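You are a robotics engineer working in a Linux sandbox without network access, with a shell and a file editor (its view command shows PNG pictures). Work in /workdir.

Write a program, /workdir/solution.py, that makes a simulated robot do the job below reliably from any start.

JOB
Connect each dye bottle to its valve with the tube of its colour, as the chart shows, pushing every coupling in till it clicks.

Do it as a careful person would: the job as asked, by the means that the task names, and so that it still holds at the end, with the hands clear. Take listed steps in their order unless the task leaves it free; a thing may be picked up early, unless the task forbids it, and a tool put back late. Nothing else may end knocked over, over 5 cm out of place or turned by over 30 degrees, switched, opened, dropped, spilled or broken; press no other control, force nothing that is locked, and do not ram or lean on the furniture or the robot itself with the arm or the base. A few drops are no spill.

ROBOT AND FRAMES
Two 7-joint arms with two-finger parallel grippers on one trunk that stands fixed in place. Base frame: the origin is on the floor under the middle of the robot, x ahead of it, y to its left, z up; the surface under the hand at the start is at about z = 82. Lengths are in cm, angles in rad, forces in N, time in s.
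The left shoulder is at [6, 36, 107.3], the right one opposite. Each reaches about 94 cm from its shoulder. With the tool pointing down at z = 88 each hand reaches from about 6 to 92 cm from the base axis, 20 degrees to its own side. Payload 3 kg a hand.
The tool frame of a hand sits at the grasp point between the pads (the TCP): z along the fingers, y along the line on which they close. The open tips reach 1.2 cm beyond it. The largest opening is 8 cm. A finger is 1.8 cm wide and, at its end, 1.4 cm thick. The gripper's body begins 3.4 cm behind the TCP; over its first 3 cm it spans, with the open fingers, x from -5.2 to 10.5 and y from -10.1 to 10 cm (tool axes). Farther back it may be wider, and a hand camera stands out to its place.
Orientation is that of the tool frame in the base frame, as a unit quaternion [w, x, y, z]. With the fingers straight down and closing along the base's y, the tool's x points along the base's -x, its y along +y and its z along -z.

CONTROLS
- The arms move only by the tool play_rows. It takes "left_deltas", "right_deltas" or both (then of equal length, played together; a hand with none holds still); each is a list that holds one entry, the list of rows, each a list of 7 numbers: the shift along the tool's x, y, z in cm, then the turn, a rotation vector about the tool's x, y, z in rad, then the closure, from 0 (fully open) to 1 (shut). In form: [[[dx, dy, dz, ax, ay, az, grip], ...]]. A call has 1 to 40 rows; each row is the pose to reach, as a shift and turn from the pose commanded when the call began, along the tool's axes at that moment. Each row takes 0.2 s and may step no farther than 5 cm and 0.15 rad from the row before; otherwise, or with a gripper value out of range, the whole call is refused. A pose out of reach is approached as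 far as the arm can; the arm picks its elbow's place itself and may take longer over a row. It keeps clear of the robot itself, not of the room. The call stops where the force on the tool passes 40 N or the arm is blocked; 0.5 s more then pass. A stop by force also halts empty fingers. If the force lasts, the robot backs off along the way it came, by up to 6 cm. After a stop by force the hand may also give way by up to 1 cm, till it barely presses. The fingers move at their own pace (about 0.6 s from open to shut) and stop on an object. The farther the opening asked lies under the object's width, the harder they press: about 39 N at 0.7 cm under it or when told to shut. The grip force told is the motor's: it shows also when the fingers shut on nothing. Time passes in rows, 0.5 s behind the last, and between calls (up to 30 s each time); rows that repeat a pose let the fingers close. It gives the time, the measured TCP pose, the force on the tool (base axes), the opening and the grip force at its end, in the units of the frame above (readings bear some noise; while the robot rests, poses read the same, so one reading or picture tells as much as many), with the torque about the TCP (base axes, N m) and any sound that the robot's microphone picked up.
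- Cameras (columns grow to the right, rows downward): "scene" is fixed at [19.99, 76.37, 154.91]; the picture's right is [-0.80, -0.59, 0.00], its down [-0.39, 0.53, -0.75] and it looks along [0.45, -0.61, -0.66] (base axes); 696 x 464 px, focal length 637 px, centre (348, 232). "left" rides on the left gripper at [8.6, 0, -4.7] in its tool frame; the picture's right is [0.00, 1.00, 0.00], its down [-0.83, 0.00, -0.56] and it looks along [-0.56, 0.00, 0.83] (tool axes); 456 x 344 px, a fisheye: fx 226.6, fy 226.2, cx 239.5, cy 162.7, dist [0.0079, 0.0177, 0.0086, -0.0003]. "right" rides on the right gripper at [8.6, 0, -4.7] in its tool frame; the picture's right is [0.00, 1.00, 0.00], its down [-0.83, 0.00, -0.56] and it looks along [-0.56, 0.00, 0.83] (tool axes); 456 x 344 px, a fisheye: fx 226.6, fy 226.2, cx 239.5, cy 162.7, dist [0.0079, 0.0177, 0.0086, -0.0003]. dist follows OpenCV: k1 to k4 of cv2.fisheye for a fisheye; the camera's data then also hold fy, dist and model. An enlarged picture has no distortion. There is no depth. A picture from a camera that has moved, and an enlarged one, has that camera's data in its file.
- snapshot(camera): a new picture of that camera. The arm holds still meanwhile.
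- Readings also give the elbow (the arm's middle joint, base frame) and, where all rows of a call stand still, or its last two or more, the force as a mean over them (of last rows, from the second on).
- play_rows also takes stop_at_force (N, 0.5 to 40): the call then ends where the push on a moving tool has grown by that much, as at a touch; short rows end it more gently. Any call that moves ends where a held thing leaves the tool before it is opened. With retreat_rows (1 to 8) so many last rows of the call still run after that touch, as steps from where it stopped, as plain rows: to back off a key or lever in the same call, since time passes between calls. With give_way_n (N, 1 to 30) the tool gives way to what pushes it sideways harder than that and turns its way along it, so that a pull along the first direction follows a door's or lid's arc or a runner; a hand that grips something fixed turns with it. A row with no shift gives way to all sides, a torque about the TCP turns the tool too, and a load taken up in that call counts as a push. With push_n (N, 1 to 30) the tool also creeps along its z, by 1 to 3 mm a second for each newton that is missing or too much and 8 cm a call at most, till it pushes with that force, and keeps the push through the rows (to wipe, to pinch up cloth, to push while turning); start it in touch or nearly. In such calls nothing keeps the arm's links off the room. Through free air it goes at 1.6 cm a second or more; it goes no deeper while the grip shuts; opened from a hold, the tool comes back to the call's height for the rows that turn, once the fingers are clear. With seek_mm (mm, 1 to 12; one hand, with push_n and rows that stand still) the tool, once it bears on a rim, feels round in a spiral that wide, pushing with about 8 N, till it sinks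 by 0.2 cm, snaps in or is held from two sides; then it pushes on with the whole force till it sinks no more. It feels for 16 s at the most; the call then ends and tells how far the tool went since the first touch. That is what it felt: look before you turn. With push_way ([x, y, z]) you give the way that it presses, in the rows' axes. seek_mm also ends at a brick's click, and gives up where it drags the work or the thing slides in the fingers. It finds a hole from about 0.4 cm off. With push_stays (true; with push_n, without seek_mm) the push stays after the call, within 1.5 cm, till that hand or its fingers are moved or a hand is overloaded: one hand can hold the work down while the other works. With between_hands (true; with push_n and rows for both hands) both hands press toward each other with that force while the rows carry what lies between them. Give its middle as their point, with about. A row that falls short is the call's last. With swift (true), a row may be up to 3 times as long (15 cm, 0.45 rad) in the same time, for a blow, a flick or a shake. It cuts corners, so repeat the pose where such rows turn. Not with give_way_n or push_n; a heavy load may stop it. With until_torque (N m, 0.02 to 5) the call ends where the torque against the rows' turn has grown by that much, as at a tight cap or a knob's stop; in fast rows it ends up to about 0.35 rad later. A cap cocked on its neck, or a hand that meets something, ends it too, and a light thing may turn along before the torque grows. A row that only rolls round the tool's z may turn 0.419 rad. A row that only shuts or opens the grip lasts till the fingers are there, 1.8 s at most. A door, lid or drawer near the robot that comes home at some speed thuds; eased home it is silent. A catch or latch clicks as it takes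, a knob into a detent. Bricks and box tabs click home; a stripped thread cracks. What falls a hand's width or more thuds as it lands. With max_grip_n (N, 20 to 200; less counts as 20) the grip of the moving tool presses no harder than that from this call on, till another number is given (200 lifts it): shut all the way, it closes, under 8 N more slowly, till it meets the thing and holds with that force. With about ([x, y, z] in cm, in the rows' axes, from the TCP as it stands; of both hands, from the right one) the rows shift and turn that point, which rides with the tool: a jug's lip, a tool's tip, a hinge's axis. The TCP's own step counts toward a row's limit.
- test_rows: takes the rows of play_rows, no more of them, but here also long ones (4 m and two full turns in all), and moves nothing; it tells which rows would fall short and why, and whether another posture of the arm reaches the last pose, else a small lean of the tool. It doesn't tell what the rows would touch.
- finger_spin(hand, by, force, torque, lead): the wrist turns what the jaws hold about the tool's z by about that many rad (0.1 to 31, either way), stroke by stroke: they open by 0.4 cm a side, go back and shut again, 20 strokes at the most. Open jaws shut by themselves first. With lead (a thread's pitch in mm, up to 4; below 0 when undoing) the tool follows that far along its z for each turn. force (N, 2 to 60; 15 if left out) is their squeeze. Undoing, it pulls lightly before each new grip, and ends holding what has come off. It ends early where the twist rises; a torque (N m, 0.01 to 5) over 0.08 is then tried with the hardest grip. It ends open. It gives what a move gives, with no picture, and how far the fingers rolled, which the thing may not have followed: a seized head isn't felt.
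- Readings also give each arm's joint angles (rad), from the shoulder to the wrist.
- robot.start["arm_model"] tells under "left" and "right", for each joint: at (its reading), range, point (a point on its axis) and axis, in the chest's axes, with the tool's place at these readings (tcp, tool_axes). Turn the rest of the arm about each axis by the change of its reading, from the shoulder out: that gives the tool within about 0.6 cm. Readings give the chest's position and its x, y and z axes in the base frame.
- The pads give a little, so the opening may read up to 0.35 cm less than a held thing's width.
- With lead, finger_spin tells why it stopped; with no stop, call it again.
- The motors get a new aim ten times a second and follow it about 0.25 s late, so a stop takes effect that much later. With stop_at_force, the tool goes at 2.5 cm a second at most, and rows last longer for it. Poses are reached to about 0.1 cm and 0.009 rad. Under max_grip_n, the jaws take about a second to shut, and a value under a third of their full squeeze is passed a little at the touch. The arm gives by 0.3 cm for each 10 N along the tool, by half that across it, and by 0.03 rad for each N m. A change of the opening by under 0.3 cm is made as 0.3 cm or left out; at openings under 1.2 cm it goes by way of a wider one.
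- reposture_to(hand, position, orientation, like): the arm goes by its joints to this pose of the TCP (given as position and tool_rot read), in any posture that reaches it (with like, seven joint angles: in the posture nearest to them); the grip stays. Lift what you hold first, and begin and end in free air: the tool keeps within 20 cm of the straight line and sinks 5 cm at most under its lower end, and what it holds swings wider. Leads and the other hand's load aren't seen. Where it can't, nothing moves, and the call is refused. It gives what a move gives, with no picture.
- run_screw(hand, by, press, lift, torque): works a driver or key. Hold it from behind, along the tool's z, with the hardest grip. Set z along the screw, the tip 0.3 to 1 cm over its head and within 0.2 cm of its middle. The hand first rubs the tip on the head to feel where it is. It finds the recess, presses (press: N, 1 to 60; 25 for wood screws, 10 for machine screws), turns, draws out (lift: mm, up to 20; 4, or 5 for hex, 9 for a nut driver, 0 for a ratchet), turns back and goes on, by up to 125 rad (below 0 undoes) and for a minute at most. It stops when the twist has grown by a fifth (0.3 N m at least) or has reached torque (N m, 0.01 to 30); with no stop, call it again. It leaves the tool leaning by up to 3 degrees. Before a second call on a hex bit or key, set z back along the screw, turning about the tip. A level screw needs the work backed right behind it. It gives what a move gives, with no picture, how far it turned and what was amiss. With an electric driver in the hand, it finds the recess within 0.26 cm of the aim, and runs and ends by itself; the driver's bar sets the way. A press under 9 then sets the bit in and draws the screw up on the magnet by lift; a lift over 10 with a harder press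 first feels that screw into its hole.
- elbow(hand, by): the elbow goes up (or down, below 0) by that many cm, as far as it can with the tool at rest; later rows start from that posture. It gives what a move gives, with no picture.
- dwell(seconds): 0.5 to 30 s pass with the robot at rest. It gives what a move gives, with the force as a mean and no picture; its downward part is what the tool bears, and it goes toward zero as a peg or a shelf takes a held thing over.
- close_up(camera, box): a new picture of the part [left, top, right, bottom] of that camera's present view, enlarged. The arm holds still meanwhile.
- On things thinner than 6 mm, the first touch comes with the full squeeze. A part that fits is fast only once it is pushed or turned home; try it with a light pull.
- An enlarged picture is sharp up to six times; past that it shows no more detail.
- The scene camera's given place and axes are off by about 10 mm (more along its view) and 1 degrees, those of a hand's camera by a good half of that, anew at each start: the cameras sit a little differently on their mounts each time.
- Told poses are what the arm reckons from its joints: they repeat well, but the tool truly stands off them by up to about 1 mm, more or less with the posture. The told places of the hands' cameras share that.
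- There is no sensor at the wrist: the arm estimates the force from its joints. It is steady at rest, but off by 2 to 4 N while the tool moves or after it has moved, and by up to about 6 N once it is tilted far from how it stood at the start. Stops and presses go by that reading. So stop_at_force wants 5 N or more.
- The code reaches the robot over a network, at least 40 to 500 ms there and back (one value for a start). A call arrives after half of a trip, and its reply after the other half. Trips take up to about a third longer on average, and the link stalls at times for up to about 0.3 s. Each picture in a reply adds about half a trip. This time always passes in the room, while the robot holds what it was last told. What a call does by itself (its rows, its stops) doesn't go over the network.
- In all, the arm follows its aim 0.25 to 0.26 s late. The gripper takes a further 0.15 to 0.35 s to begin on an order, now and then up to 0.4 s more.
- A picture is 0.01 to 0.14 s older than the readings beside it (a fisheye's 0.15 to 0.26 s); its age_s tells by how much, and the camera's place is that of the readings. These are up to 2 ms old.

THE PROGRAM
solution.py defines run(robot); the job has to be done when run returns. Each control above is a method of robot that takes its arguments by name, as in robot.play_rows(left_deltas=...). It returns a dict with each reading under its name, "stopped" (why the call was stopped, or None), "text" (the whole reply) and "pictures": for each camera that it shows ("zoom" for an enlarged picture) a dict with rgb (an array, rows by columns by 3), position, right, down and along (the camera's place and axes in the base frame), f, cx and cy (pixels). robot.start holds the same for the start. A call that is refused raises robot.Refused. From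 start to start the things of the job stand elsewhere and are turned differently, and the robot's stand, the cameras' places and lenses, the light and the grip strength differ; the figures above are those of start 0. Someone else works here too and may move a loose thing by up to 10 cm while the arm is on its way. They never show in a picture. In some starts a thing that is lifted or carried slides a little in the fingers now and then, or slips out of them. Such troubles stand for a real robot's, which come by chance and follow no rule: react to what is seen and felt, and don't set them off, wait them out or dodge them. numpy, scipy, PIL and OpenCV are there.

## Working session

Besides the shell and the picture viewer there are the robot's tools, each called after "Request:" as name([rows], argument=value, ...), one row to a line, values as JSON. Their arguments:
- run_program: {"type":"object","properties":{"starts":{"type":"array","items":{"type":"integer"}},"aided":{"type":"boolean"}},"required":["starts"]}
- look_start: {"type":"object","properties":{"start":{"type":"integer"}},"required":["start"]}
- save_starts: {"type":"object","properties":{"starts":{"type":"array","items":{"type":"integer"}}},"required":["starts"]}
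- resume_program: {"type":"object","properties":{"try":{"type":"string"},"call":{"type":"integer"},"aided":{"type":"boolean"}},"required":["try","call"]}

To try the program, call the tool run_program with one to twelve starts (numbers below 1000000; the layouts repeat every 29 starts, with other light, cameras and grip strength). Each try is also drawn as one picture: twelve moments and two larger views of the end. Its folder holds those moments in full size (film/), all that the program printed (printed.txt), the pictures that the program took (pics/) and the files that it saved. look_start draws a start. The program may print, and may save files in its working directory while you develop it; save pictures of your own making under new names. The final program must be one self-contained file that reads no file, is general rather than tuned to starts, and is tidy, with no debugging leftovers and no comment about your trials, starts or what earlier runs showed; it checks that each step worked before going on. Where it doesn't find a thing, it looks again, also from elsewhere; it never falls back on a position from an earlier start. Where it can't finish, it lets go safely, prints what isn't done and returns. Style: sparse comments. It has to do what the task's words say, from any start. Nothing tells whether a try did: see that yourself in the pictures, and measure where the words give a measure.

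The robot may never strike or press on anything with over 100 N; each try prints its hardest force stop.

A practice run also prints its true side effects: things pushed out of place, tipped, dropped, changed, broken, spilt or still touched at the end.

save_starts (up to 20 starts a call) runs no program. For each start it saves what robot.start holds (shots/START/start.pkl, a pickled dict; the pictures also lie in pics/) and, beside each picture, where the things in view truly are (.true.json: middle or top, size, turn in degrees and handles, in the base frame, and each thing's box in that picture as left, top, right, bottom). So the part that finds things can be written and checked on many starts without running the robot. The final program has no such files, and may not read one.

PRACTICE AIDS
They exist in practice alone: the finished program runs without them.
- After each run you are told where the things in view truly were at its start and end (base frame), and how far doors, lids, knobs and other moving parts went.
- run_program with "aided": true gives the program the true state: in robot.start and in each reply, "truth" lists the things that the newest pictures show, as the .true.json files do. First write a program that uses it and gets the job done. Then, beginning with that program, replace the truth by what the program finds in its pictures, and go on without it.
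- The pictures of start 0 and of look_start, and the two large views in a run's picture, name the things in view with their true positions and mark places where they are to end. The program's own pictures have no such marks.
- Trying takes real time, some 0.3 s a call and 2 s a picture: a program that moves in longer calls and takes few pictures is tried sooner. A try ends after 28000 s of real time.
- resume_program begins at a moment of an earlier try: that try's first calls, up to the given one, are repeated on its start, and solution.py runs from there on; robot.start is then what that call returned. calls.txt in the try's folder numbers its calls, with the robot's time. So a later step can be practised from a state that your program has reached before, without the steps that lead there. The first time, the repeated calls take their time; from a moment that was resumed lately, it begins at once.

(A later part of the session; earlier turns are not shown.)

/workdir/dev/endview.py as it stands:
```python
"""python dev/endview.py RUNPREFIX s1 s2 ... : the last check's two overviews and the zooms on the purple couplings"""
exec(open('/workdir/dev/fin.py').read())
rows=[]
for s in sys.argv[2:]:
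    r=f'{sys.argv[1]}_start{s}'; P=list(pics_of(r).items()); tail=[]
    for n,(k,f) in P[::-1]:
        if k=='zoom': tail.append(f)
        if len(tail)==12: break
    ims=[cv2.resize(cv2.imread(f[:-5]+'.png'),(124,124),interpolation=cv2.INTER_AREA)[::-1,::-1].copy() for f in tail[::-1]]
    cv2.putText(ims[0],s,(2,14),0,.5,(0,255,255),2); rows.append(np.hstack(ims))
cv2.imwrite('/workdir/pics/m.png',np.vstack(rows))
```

View /workdir/pics/m.png

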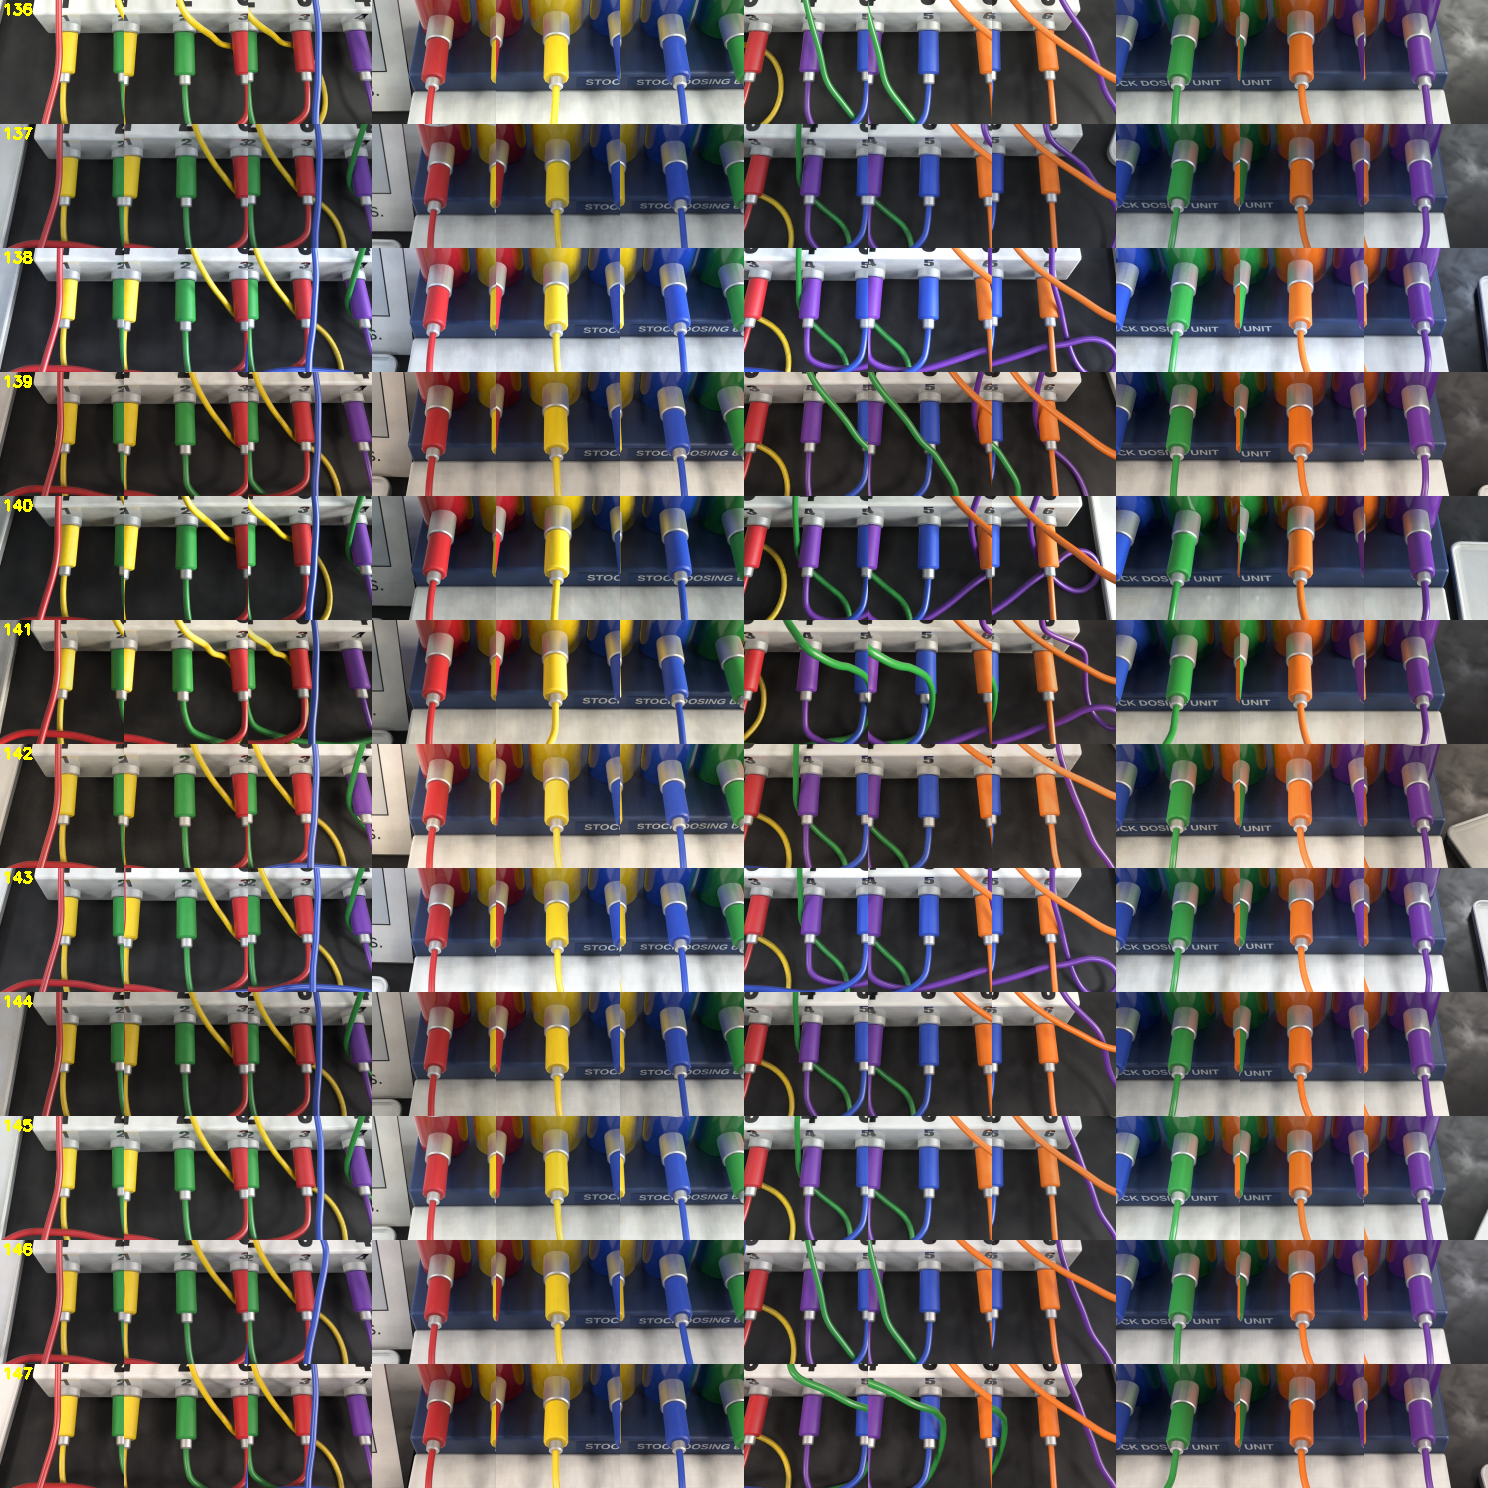

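Request:
run_program(starts=[158,150,156,159,149,163])

```text
start 158: the program ran to its end; ended at 1444 s after 670 calls; force stops 0; side effects: none; picture: runs/042_start158/film.png
truly, at the start (base frame, cm): red tube middle [45.7, -21.0, 82.8]; red coupling middle [56.1, -18.8, 83.2], turned -89.0 degrees; red coupling middle [56.2, -22.8, 83.2], turned -89.0 degrees; yellow tube middle [41.9, 31.0, 82.8]; yellow coupling middle [52.5, 32.6, 83.2], turned -93.0 degrees; yellow coupling middle [52.3, 28.6, 83.2], turned -93.0 degrees; blue tube middle [42.6, 47.1, 82.8]; blue coupling middle [53.2, 48.6, 83.2], turned -93.0 degrees; blue coupling middle [53.0, 44.6, 83.2], turned -93.0 degrees; green tube middle [45.8, -29.0, 82.8]; green coupling middle [56.3, -26.8, 83.2], turned -89.0 degrees; green coupling middle [56.4, -30.7, 83.2], turned -89.0 degrees; orange tube middle [42.3, 39.0, 82.8]; orange coupling middle [52.9, 40.6, 83.2], turned -93.0 degrees; orange coupling middle [52.7, 36.6, 83.2], turned -93.0 degrees; purple tube middle [45.5, -13.1, 82.8]
truly, at the end (base frame, cm): red tube middle [45.1, 16.1, 87.0]; red coupling middle [48.9, 8.8, 84.6], turned -87.0 degrees; red coupling middle [56.7, 17.6, 90.8], turned -87.0 degrees; yellow tube middle [48.4, 12.5, 86.9]; yellow coupling middle [48.4, 17.1, 84.6], turned -87.0 degrees; yellow coupling middle [56.9, 13.4, 90.8], turned -87.0 degrees; blue tube middle [45.3, 7.8, 87.1]; blue coupling middle [49.3, 0.4, 84.6], turned -87.0 degrees; blue coupling middle [57.2, 9.2, 90.8], turned -87.0 degrees; green tube middle [45.4, 6.2, 84.7]; green coupling middle [48.7, 12.9, 84.6], turned -87.0 degrees; green coupling middle [57.4, 5.0, 90.8], turned -87.0 degrees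; orange tube middle [46.5, -5.9, 87.4]; orange coupling middle [49.6, -3.8, 84.6], turned -87.0 degrees; orange coupling middle [57.6, 0.8, 90.8], turned -86.0 degrees; purple tube middle [45.3, -3.3, 85.5]

start 150: the program ran to its end; ended at 1624 s after 645 calls; force stops 0; side effects: none; picture: runs/042_start150/film.png
truly, at the start (base frame, cm): red tube middle [43.2, -30.4, 82.8]; red coupling middle [53.4, -27.2, 83.2], turned -83.0 degrees; red coupling middle [53.9, -31.2, 83.2], turned -83.0 degrees; yellow tube middle [42.2, 22.1, 82.8]; yellow coupling middle [52.7, 23.7, 83.2], turned -92.0 degrees; yellow coupling middle [52.6, 19.7, 83.2], turned -92.0 degrees; blue tube middle [42.8, 38.1, 82.8]; blue coupling middle [53.3, 39.7, 83.2], turned -92.0 degrees; blue coupling middle [53.2, 35.7, 83.2], turned -92.0 degrees; green tube middle [44.1, -38.4, 82.8]; green coupling middle [54.3, -35.2, 83.2], turned -83.0 degrees; green coupling middle [54.8, -39.1, 83.2], turned -83.0 degrees; orange tube middle [42.5, 30.0, 82.8]; orange coupling middle [53.0, 31.7, 83.2], turned -92.0 degrees; orange coupling middle [52.9, 27.7, 83.2], turned -92.0 degrees; purple tube middle [42.3, -22.5, 82.8]
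truly, at the end (base frame, cm): red tube middle [44.9, 11.6, 86.9]; red coupling middle [48.3, 4.0, 84.6], turned -90.0 degrees; red coupling middle [56.5, 12.5, 90.8], turned -89.0 degrees; yellow tube middle [45.4, 6.5, 84.7]; yellow coupling middle [48.2, 12.4, 84.6], turned -89.0 degrees; yellow coupling middle [56.5, 8.3, 90.8], turned -89.0 degrees; blue tube middle [44.8, 3.2, 87.0]; blue coupling middle [48.4, -4.4, 84.6], turned -90.0 degrees; blue coupling middle [56.6, 4.1, 90.8], turned -89.0 degrees; green tube middle [44.7, 1.6, 84.6]; green coupling middle [48.2, 8.2, 84.6], turned -89.0 degrees; green coupling middle [56.6, -0.1, 90.8], turned -89.0 degrees; orange tube middle [44.4, -9.6, 88.9]; orange coupling middle [48.4, -8.6, 84.6], turned -90.0 degrees; orange coupling middle [56.7, -4.3, 90.8], turned -89.0 degrees; purple tube middle [44.2, -7.6, 85.3]

start 156: the program ran to its end; ended at 1359 s after 666 calls; force stops 0; side effects: none; picture: runs/042_start156/film.png
truly, at the start (base frame, cm): red tube middle [43.6, -41.0, 82.8]; red coupling middle [53.4, -36.9, 83.2], turned -78.0 degrees; red coupling middle [54.2, -40.8, 83.2], turned -78.0 degrees; yellow tube middle [43.1, 11.4, 82.8]; yellow coupling middle [53.6, 13.5, 83.2], turned -90.0 degrees; yellow coupling middle [53.6, 9.5, 83.2], turned -90.0 degrees; blue tube middle [43.0, 27.5, 82.8]; blue coupling middle [53.6, 29.5, 83.2], turned -90.0 degrees; blue coupling middle [53.6, 25.5, 83.2], turned -90.0 degrees; green tube middle [45.2, -48.8, 82.8]; green coupling middle [55.0, -44.7, 83.2], turned -78.0 degrees; green coupling middle [55.8, -48.6, 83.2], turned -78.0 degrees; orange tube middle [43.1, 19.4, 82.8]; orange coupling middle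 [53.6, 21.5, 83.2], turned -90.0 degrees; orange coupling middle [53.6, 17.5, 83.2], turned -90.0 degrees; purple tube middle [42.0, -33.2, 82.8]
truly, at the end (base frame, cm): red tube middle [44.7, 1.6, 87.0]; red coupling middle [48.2, -5.9, 84.6], turned -90.0 degrees; red coupling middle [56.5, 2.5, 90.8], turned -90.0 degrees; yellow tube middle [47.6, -2.1, 86.9]; yellow coupling middle [48.2, 2.5, 84.6], turned -90.0 degrees; yellow coupling middle [56.4, -1.7, 90.7], turned -90.0 degrees; blue tube middle [44.5, -6.7, 87.2]; blue coupling middle [48.2, -14.3, 84.6], turned -90.0 degrees; blue coupling middle [56.5, -5.9, 90.8], turned -90.0 degrees; green tube middle [44.7, -8.3, 84.7]; green coupling middle [48.2, -1.7, 84.6], turned -90.0 degrees; green coupling middle [56.5, -10.1, 90.8], turned -90.0 degrees; orange tube middle [44.2, -13.9, 89.8]; orange coupling middle [48.2, -18.5, 84.6], turned -90.0 degrees; orange coupling middle [56.5, -14.3, 90.8], turned -90.0 degrees; purple tube middle [44.2, -17.6, 85.2]
Trying again: the fingers don't get down to the orange tube

start 159: the program ran to its end; ended at 1555 s after 778 calls; force stops 1, the hardest at 40 N; side effects: none; picture: runs/042_start159/film.png
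truly, at the start (base frame, cm): red tube middle [54.4, -43.4, 82.8]; red coupling middle [65.0, -42.3, 83.2], turned -95.0 degrees; red coupling middle [64.7, -46.2, 83.2], turned -95.0 degrees; yellow tube middle [46.9, 7.4, 82.8]; yellow coupling middle [57.4, 9.2, 83.2], turned -91.0 degrees; yellow coupling middle [57.3, 5.2, 83.2], turned -91.0 degrees; blue tube middle [47.2, 23.5, 82.8]; blue coupling middle [57.7, 25.2, 83.2], turned -91.0 degrees; blue coupling middle [57.6, 21.2, 83.2], turned -91.0 degrees; green tube middle [53.7, -51.4, 82.8]; green coupling middle [64.4, -50.2, 83.2], turned -95.0 degrees; green coupling middle [64.0, -54.2, 83.2], turned -95.0 degrees; orange tube middle [47.1, 15.4, 82.8]; orange coupling middle [57.6, 17.2, 83.2], turned -91.0 degrees; orange coupling middle [57.5, 13.2, 83.2], turned -91.0 degrees; purple tube middle [55.0, -35.5, 82.8]
truly, at the end (base frame, cm): red tube middle [50.0, -3.3, 86.8]; red coupling middle [53.2, -10.9, 84.6], turned -90.0 degrees; red coupling middle [61.6, -2.5, 90.8], turned -90.0 degrees; yellow tube middle [50.4, -8.4, 84.7]; yellow coupling middle [53.3, -2.5, 84.6], turned -90.0 degrees; yellow coupling middle [61.6, -6.7, 90.8], turned -90.0 degrees; blue tube middle [49.2, -12.0, 87.8]; blue coupling middle [53.2, -19.3, 84.6], turned -91.0 degrees; blue coupling middle [61.5, -10.9, 90.8], turned -90.0 degrees; green tube middle [50.6, -14.6, 87.6]; green coupling middle [53.3, -6.7, 84.6], turned -90.0 degrees; green coupling middle [61.4, -15.1, 90.8], turned -90.0 degrees; orange tube middle [49.6, -25.1, 88.6]; orange coupling middle [53.2, -23.5, 84.6], turned -90.0 degrees; orange coupling middle [61.5, -19.3, 90.8], turned -91.0 degrees; purple tube middle [49.1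, -22.1, 85.2]
Trying again: the left hand can't be lifted: stopped in row 3 (left hand): the held thing left the tool; the commanded pose is now the measured one
Trying again: the right hand was stopped: stopped in row 4 (right hand): the held thing left the tool; the commanded pose is now the measured one
Trying again: the right hand can't be lifted: stopped in row 2 (right hand): the held thing left the tool; the commanded pose is now the measured one
Trying again: the fingers don't get down to the orange tube

start 149: the program ran to its end; ended at 1367 s after 658 calls; force stops 0; side effects: none; picture: runs/042_start149/film.png
truly, at the start (base frame, cm): red tube middle [65.5, -40.6, 82.8]; red coupling middle [75.9, -38.5, 83.2], turned -90.0 degrees; red coupling middle [75.9, -42.5, 83.2], turned -90.0 degrees; yellow tube middle [56.1, 6.8, 82.8]; yellow coupling middle [66.6, 8.6, 83.2], turned -92.0 degrees; yellow coupling middle [66.5, 4.6, 83.2], turned -92.0 degrees; blue tube middle [56.5, 22.9, 82.8]; blue coupling middle [67.1, 24.6, 83.2], turned -92.0 degrees; blue coupling middle [67.0, 20.6, 83.2], turned -92.0 degrees; green tube middle [65.4, -48.6, 82.8]; green coupling middle [75.9, -46.5, 83.2], turned -90.0 degrees; green coupling middle [75.9, -50.5, 83.2], turned -90.0 degrees; orange tube middle [56.3, 14.8, 82.8]; orange coupling middle [66.8, 16.6, 83.2], turned -92.0 degrees; orange coupling middle [66.7, 12.6, 83.2], turned -92.0 degrees; purple tube middle [65.4, -32.6, 82.8]
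truly, at the end (base frame, cm): red tube middle [60.2, -3.5, 87.4]; red coupling middle [63.6, -11.0, 84.6], turned -90.0 degrees; red coupling middle [71.9, -2.5, 90.8], turned -90.0 degrees; yellow tube middle [60.6, -8.5, 84.7]; yellow coupling middle [63.6, -2.6, 84.6], turned -90.0 degrees; yellow coupling middle [71.9, -6.7, 90.8], turned -90.0 degrees; blue tube middle [60.0, -11.7, 87.0]; blue coupling middle [63.6, -19.4, 84.6], turned -90.0 degrees; blue coupling middle [71.9, -10.9, 90.8], turned -90.0 degrees; green tube middle [59.8, -13.1, 84.7]; green coupling middle [63.6, -6.8, 84.6], turned -90.0 degrees; green coupling middle [71.9, -15.1, 90.8], turned -90.0 degrees; orange tube middle [59.7, -24.6, 88.9]; orange coupling middle [63.7, -23.6, 84.6], turned -90.0 degrees; orange coupling middle [72.0, -19.3, 90.8], turned -90.0 degrees; purple tube middle [62.4, -22.4, 85.0]
Trying again: the red coupling has tilted in the fingers

start 163: the program ran to its end; ended at 1485 s after 691 calls; force stops 2, the hardest at 40 N; side effects: none; picture: runs/042_start163/film.png
truly, at the start (base frame, cm): red tube middle [75.6, -48.6, 82.8]; red coupling middle [85.3, -44.2, 83.2], turned -77.0 degrees; red coupling middle [86.2, -48.1, 83.2], turned -77.0 degrees; yellow tube middle [62.5, 6.6, 82.8]; yellow coupling middle [73.0, 8.5, 83.2], turned -91.0 degrees; yellow coupling middle [72.9, 4.5, 83.2], turned -91.0 degrees; blue tube middle [62.7, 22.6, 82.8]; blue coupling middle [73.2, 24.5, 83.2], turned -91.0 degrees; blue coupling middle [73.1, 20.5, 83.2], turned -91.0 degrees; green tube middle [77.4, -56.4, 82.8]; green coupling middle [87.2, -52.0, 83.2], turned -77.0 degrees; green coupling middle [88.1, -55.9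, 83.2], turned -77.0 degrees; orange tube middle [62.6, 14.6, 82.8]; orange coupling middle [73.1, 16.5, 83.2], turned -91.0 degrees; orange coupling middle [73.0, 12.5, 83.2], turned -91.0 degrees; purple tube middle [73.8, -40.9, 82.8]
truly, at the end (base frame, cm): red tube middle [65.2, -3.5, 87.1]; red coupling middle [68.7, -11.0, 84.6], turned -90.0 degrees; red coupling middle [77.0, -2.6, 90.8], turned -90.0 degrees; yellow tube middle [65.7, -8.4, 84.8]; yellow coupling middle [68.7, -2.7, 84.6], turned -89.0 degrees; yellow coupling middle [77.0, -6.8, 90.8], turned -90.0 degrees; blue tube middle [65.1, -11.8, 87.0]; blue coupling middle [68.8, -19.4, 84.6], turned -90.0 degrees; blue coupling middle [77.0, -11.0, 90.8], turned -90.0 degrees; green tube middle [65.2, -13.4, 84.6]; green coupling middle [68.7, -6.9, 84.6], turned -90.0 degrees; green coupling middle [77.0, -15.2, 90.8], turned -90.0 degrees; orange tube middle [65.5, -18.7, 89.7]; orange coupling middle [77.1, -19.4, 90.8], turned -90.0 degrees; orange coupling middle [68.8, -23.7, 84.6], turned -90.0 degrees; purple tube middle [65.8, -23.1, 85.4]
```

```bash
cd /workdir && python dev/endview.py 042 158 150 156 159 149 163; cmp solution.py runs/042_start163/solution.py && cmp solution.py runs/041_start136/solution.py && echo "same file as tested"; python /tmp/lint.py; cat runs/04[12]_start*/printed.txt | sed -E 's/(red|green|blue|yellow|orange|purple)/X/; s/stopped in row.*: the held/the held/' | cut -c1-95 | sort | uniq -c; grep -n "#" solution.py | cut -c1-150
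```

```text
same file as tested
unread attrs set()
undefined set()
      2 Trying again: the X coupling has tilted in the fingers
      1 Trying again: the X coupling is not as it seemed
      2 Trying again: the X tube is not in the fingers as it should be
      6 Trying again: the fingers don't get down to the X tube
      1 Trying again: the left hand can't be lifted: the held thing left the tool; the commanded pose i
      1 Trying again: the right hand can't be lifted: the held thing left the tool; the commanded pose 
      1 Trying again: the right hand was stopped: the held thing left the tool; the commanded pose is n
      1 Trying again: the sockets are not where the unit seemed to be
25:# Hue of each dye, and how far below and above it a pixel may lie (degrees).
688:            # A tube taken by its middle may be caught in others and would drag the unit along.
697:            # An arm that is wound up against its limits moves only by its joints.
770:# A coupling clicks only when it is straight: push, then push harder while raising and swaying its tail.
774:# Where to take hold: on a coupling's body, or on its tube with the coupling `ahead` cm farther on.
778:# What a hand holds, where it took it, the lean at which it lies level and how low it is in the fingers.
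819:    # Getting about
855:    # Learning the scene
955:    # Choosing a hold
1076:    # Handling a tube
1115:            # A finger stands on the tray's rim or on another tube: narrow the grip.
1150:                # A tube caught out of sight makes itself felt before the hand is above its reach.
1198:            # A tube from the bottles hangs in the way: come down beside it and brush it aside.
1259:            # Another tube arches over the coupling: brush it aside with the shut fingers.
1324:    # The job as a whole
```

View /workdir/pics/m.png

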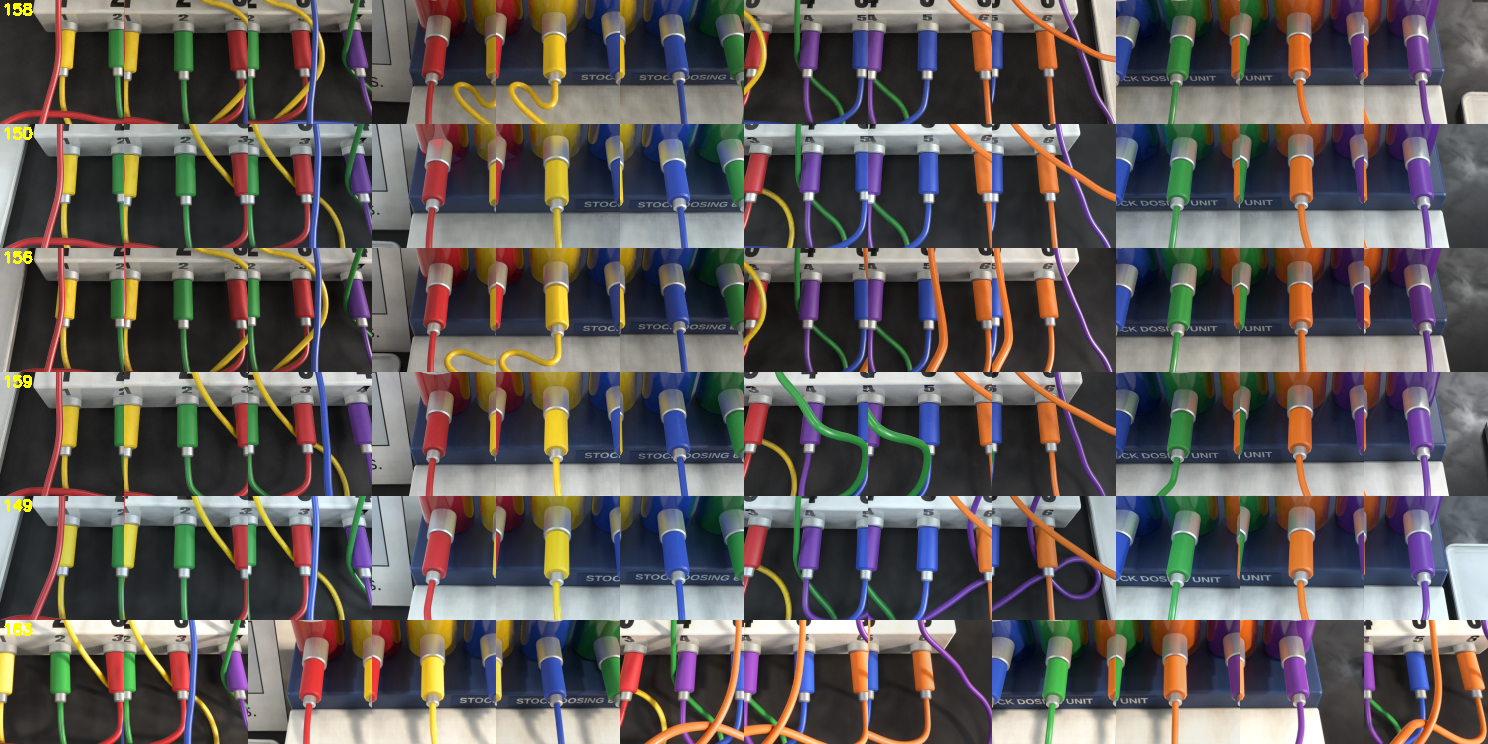

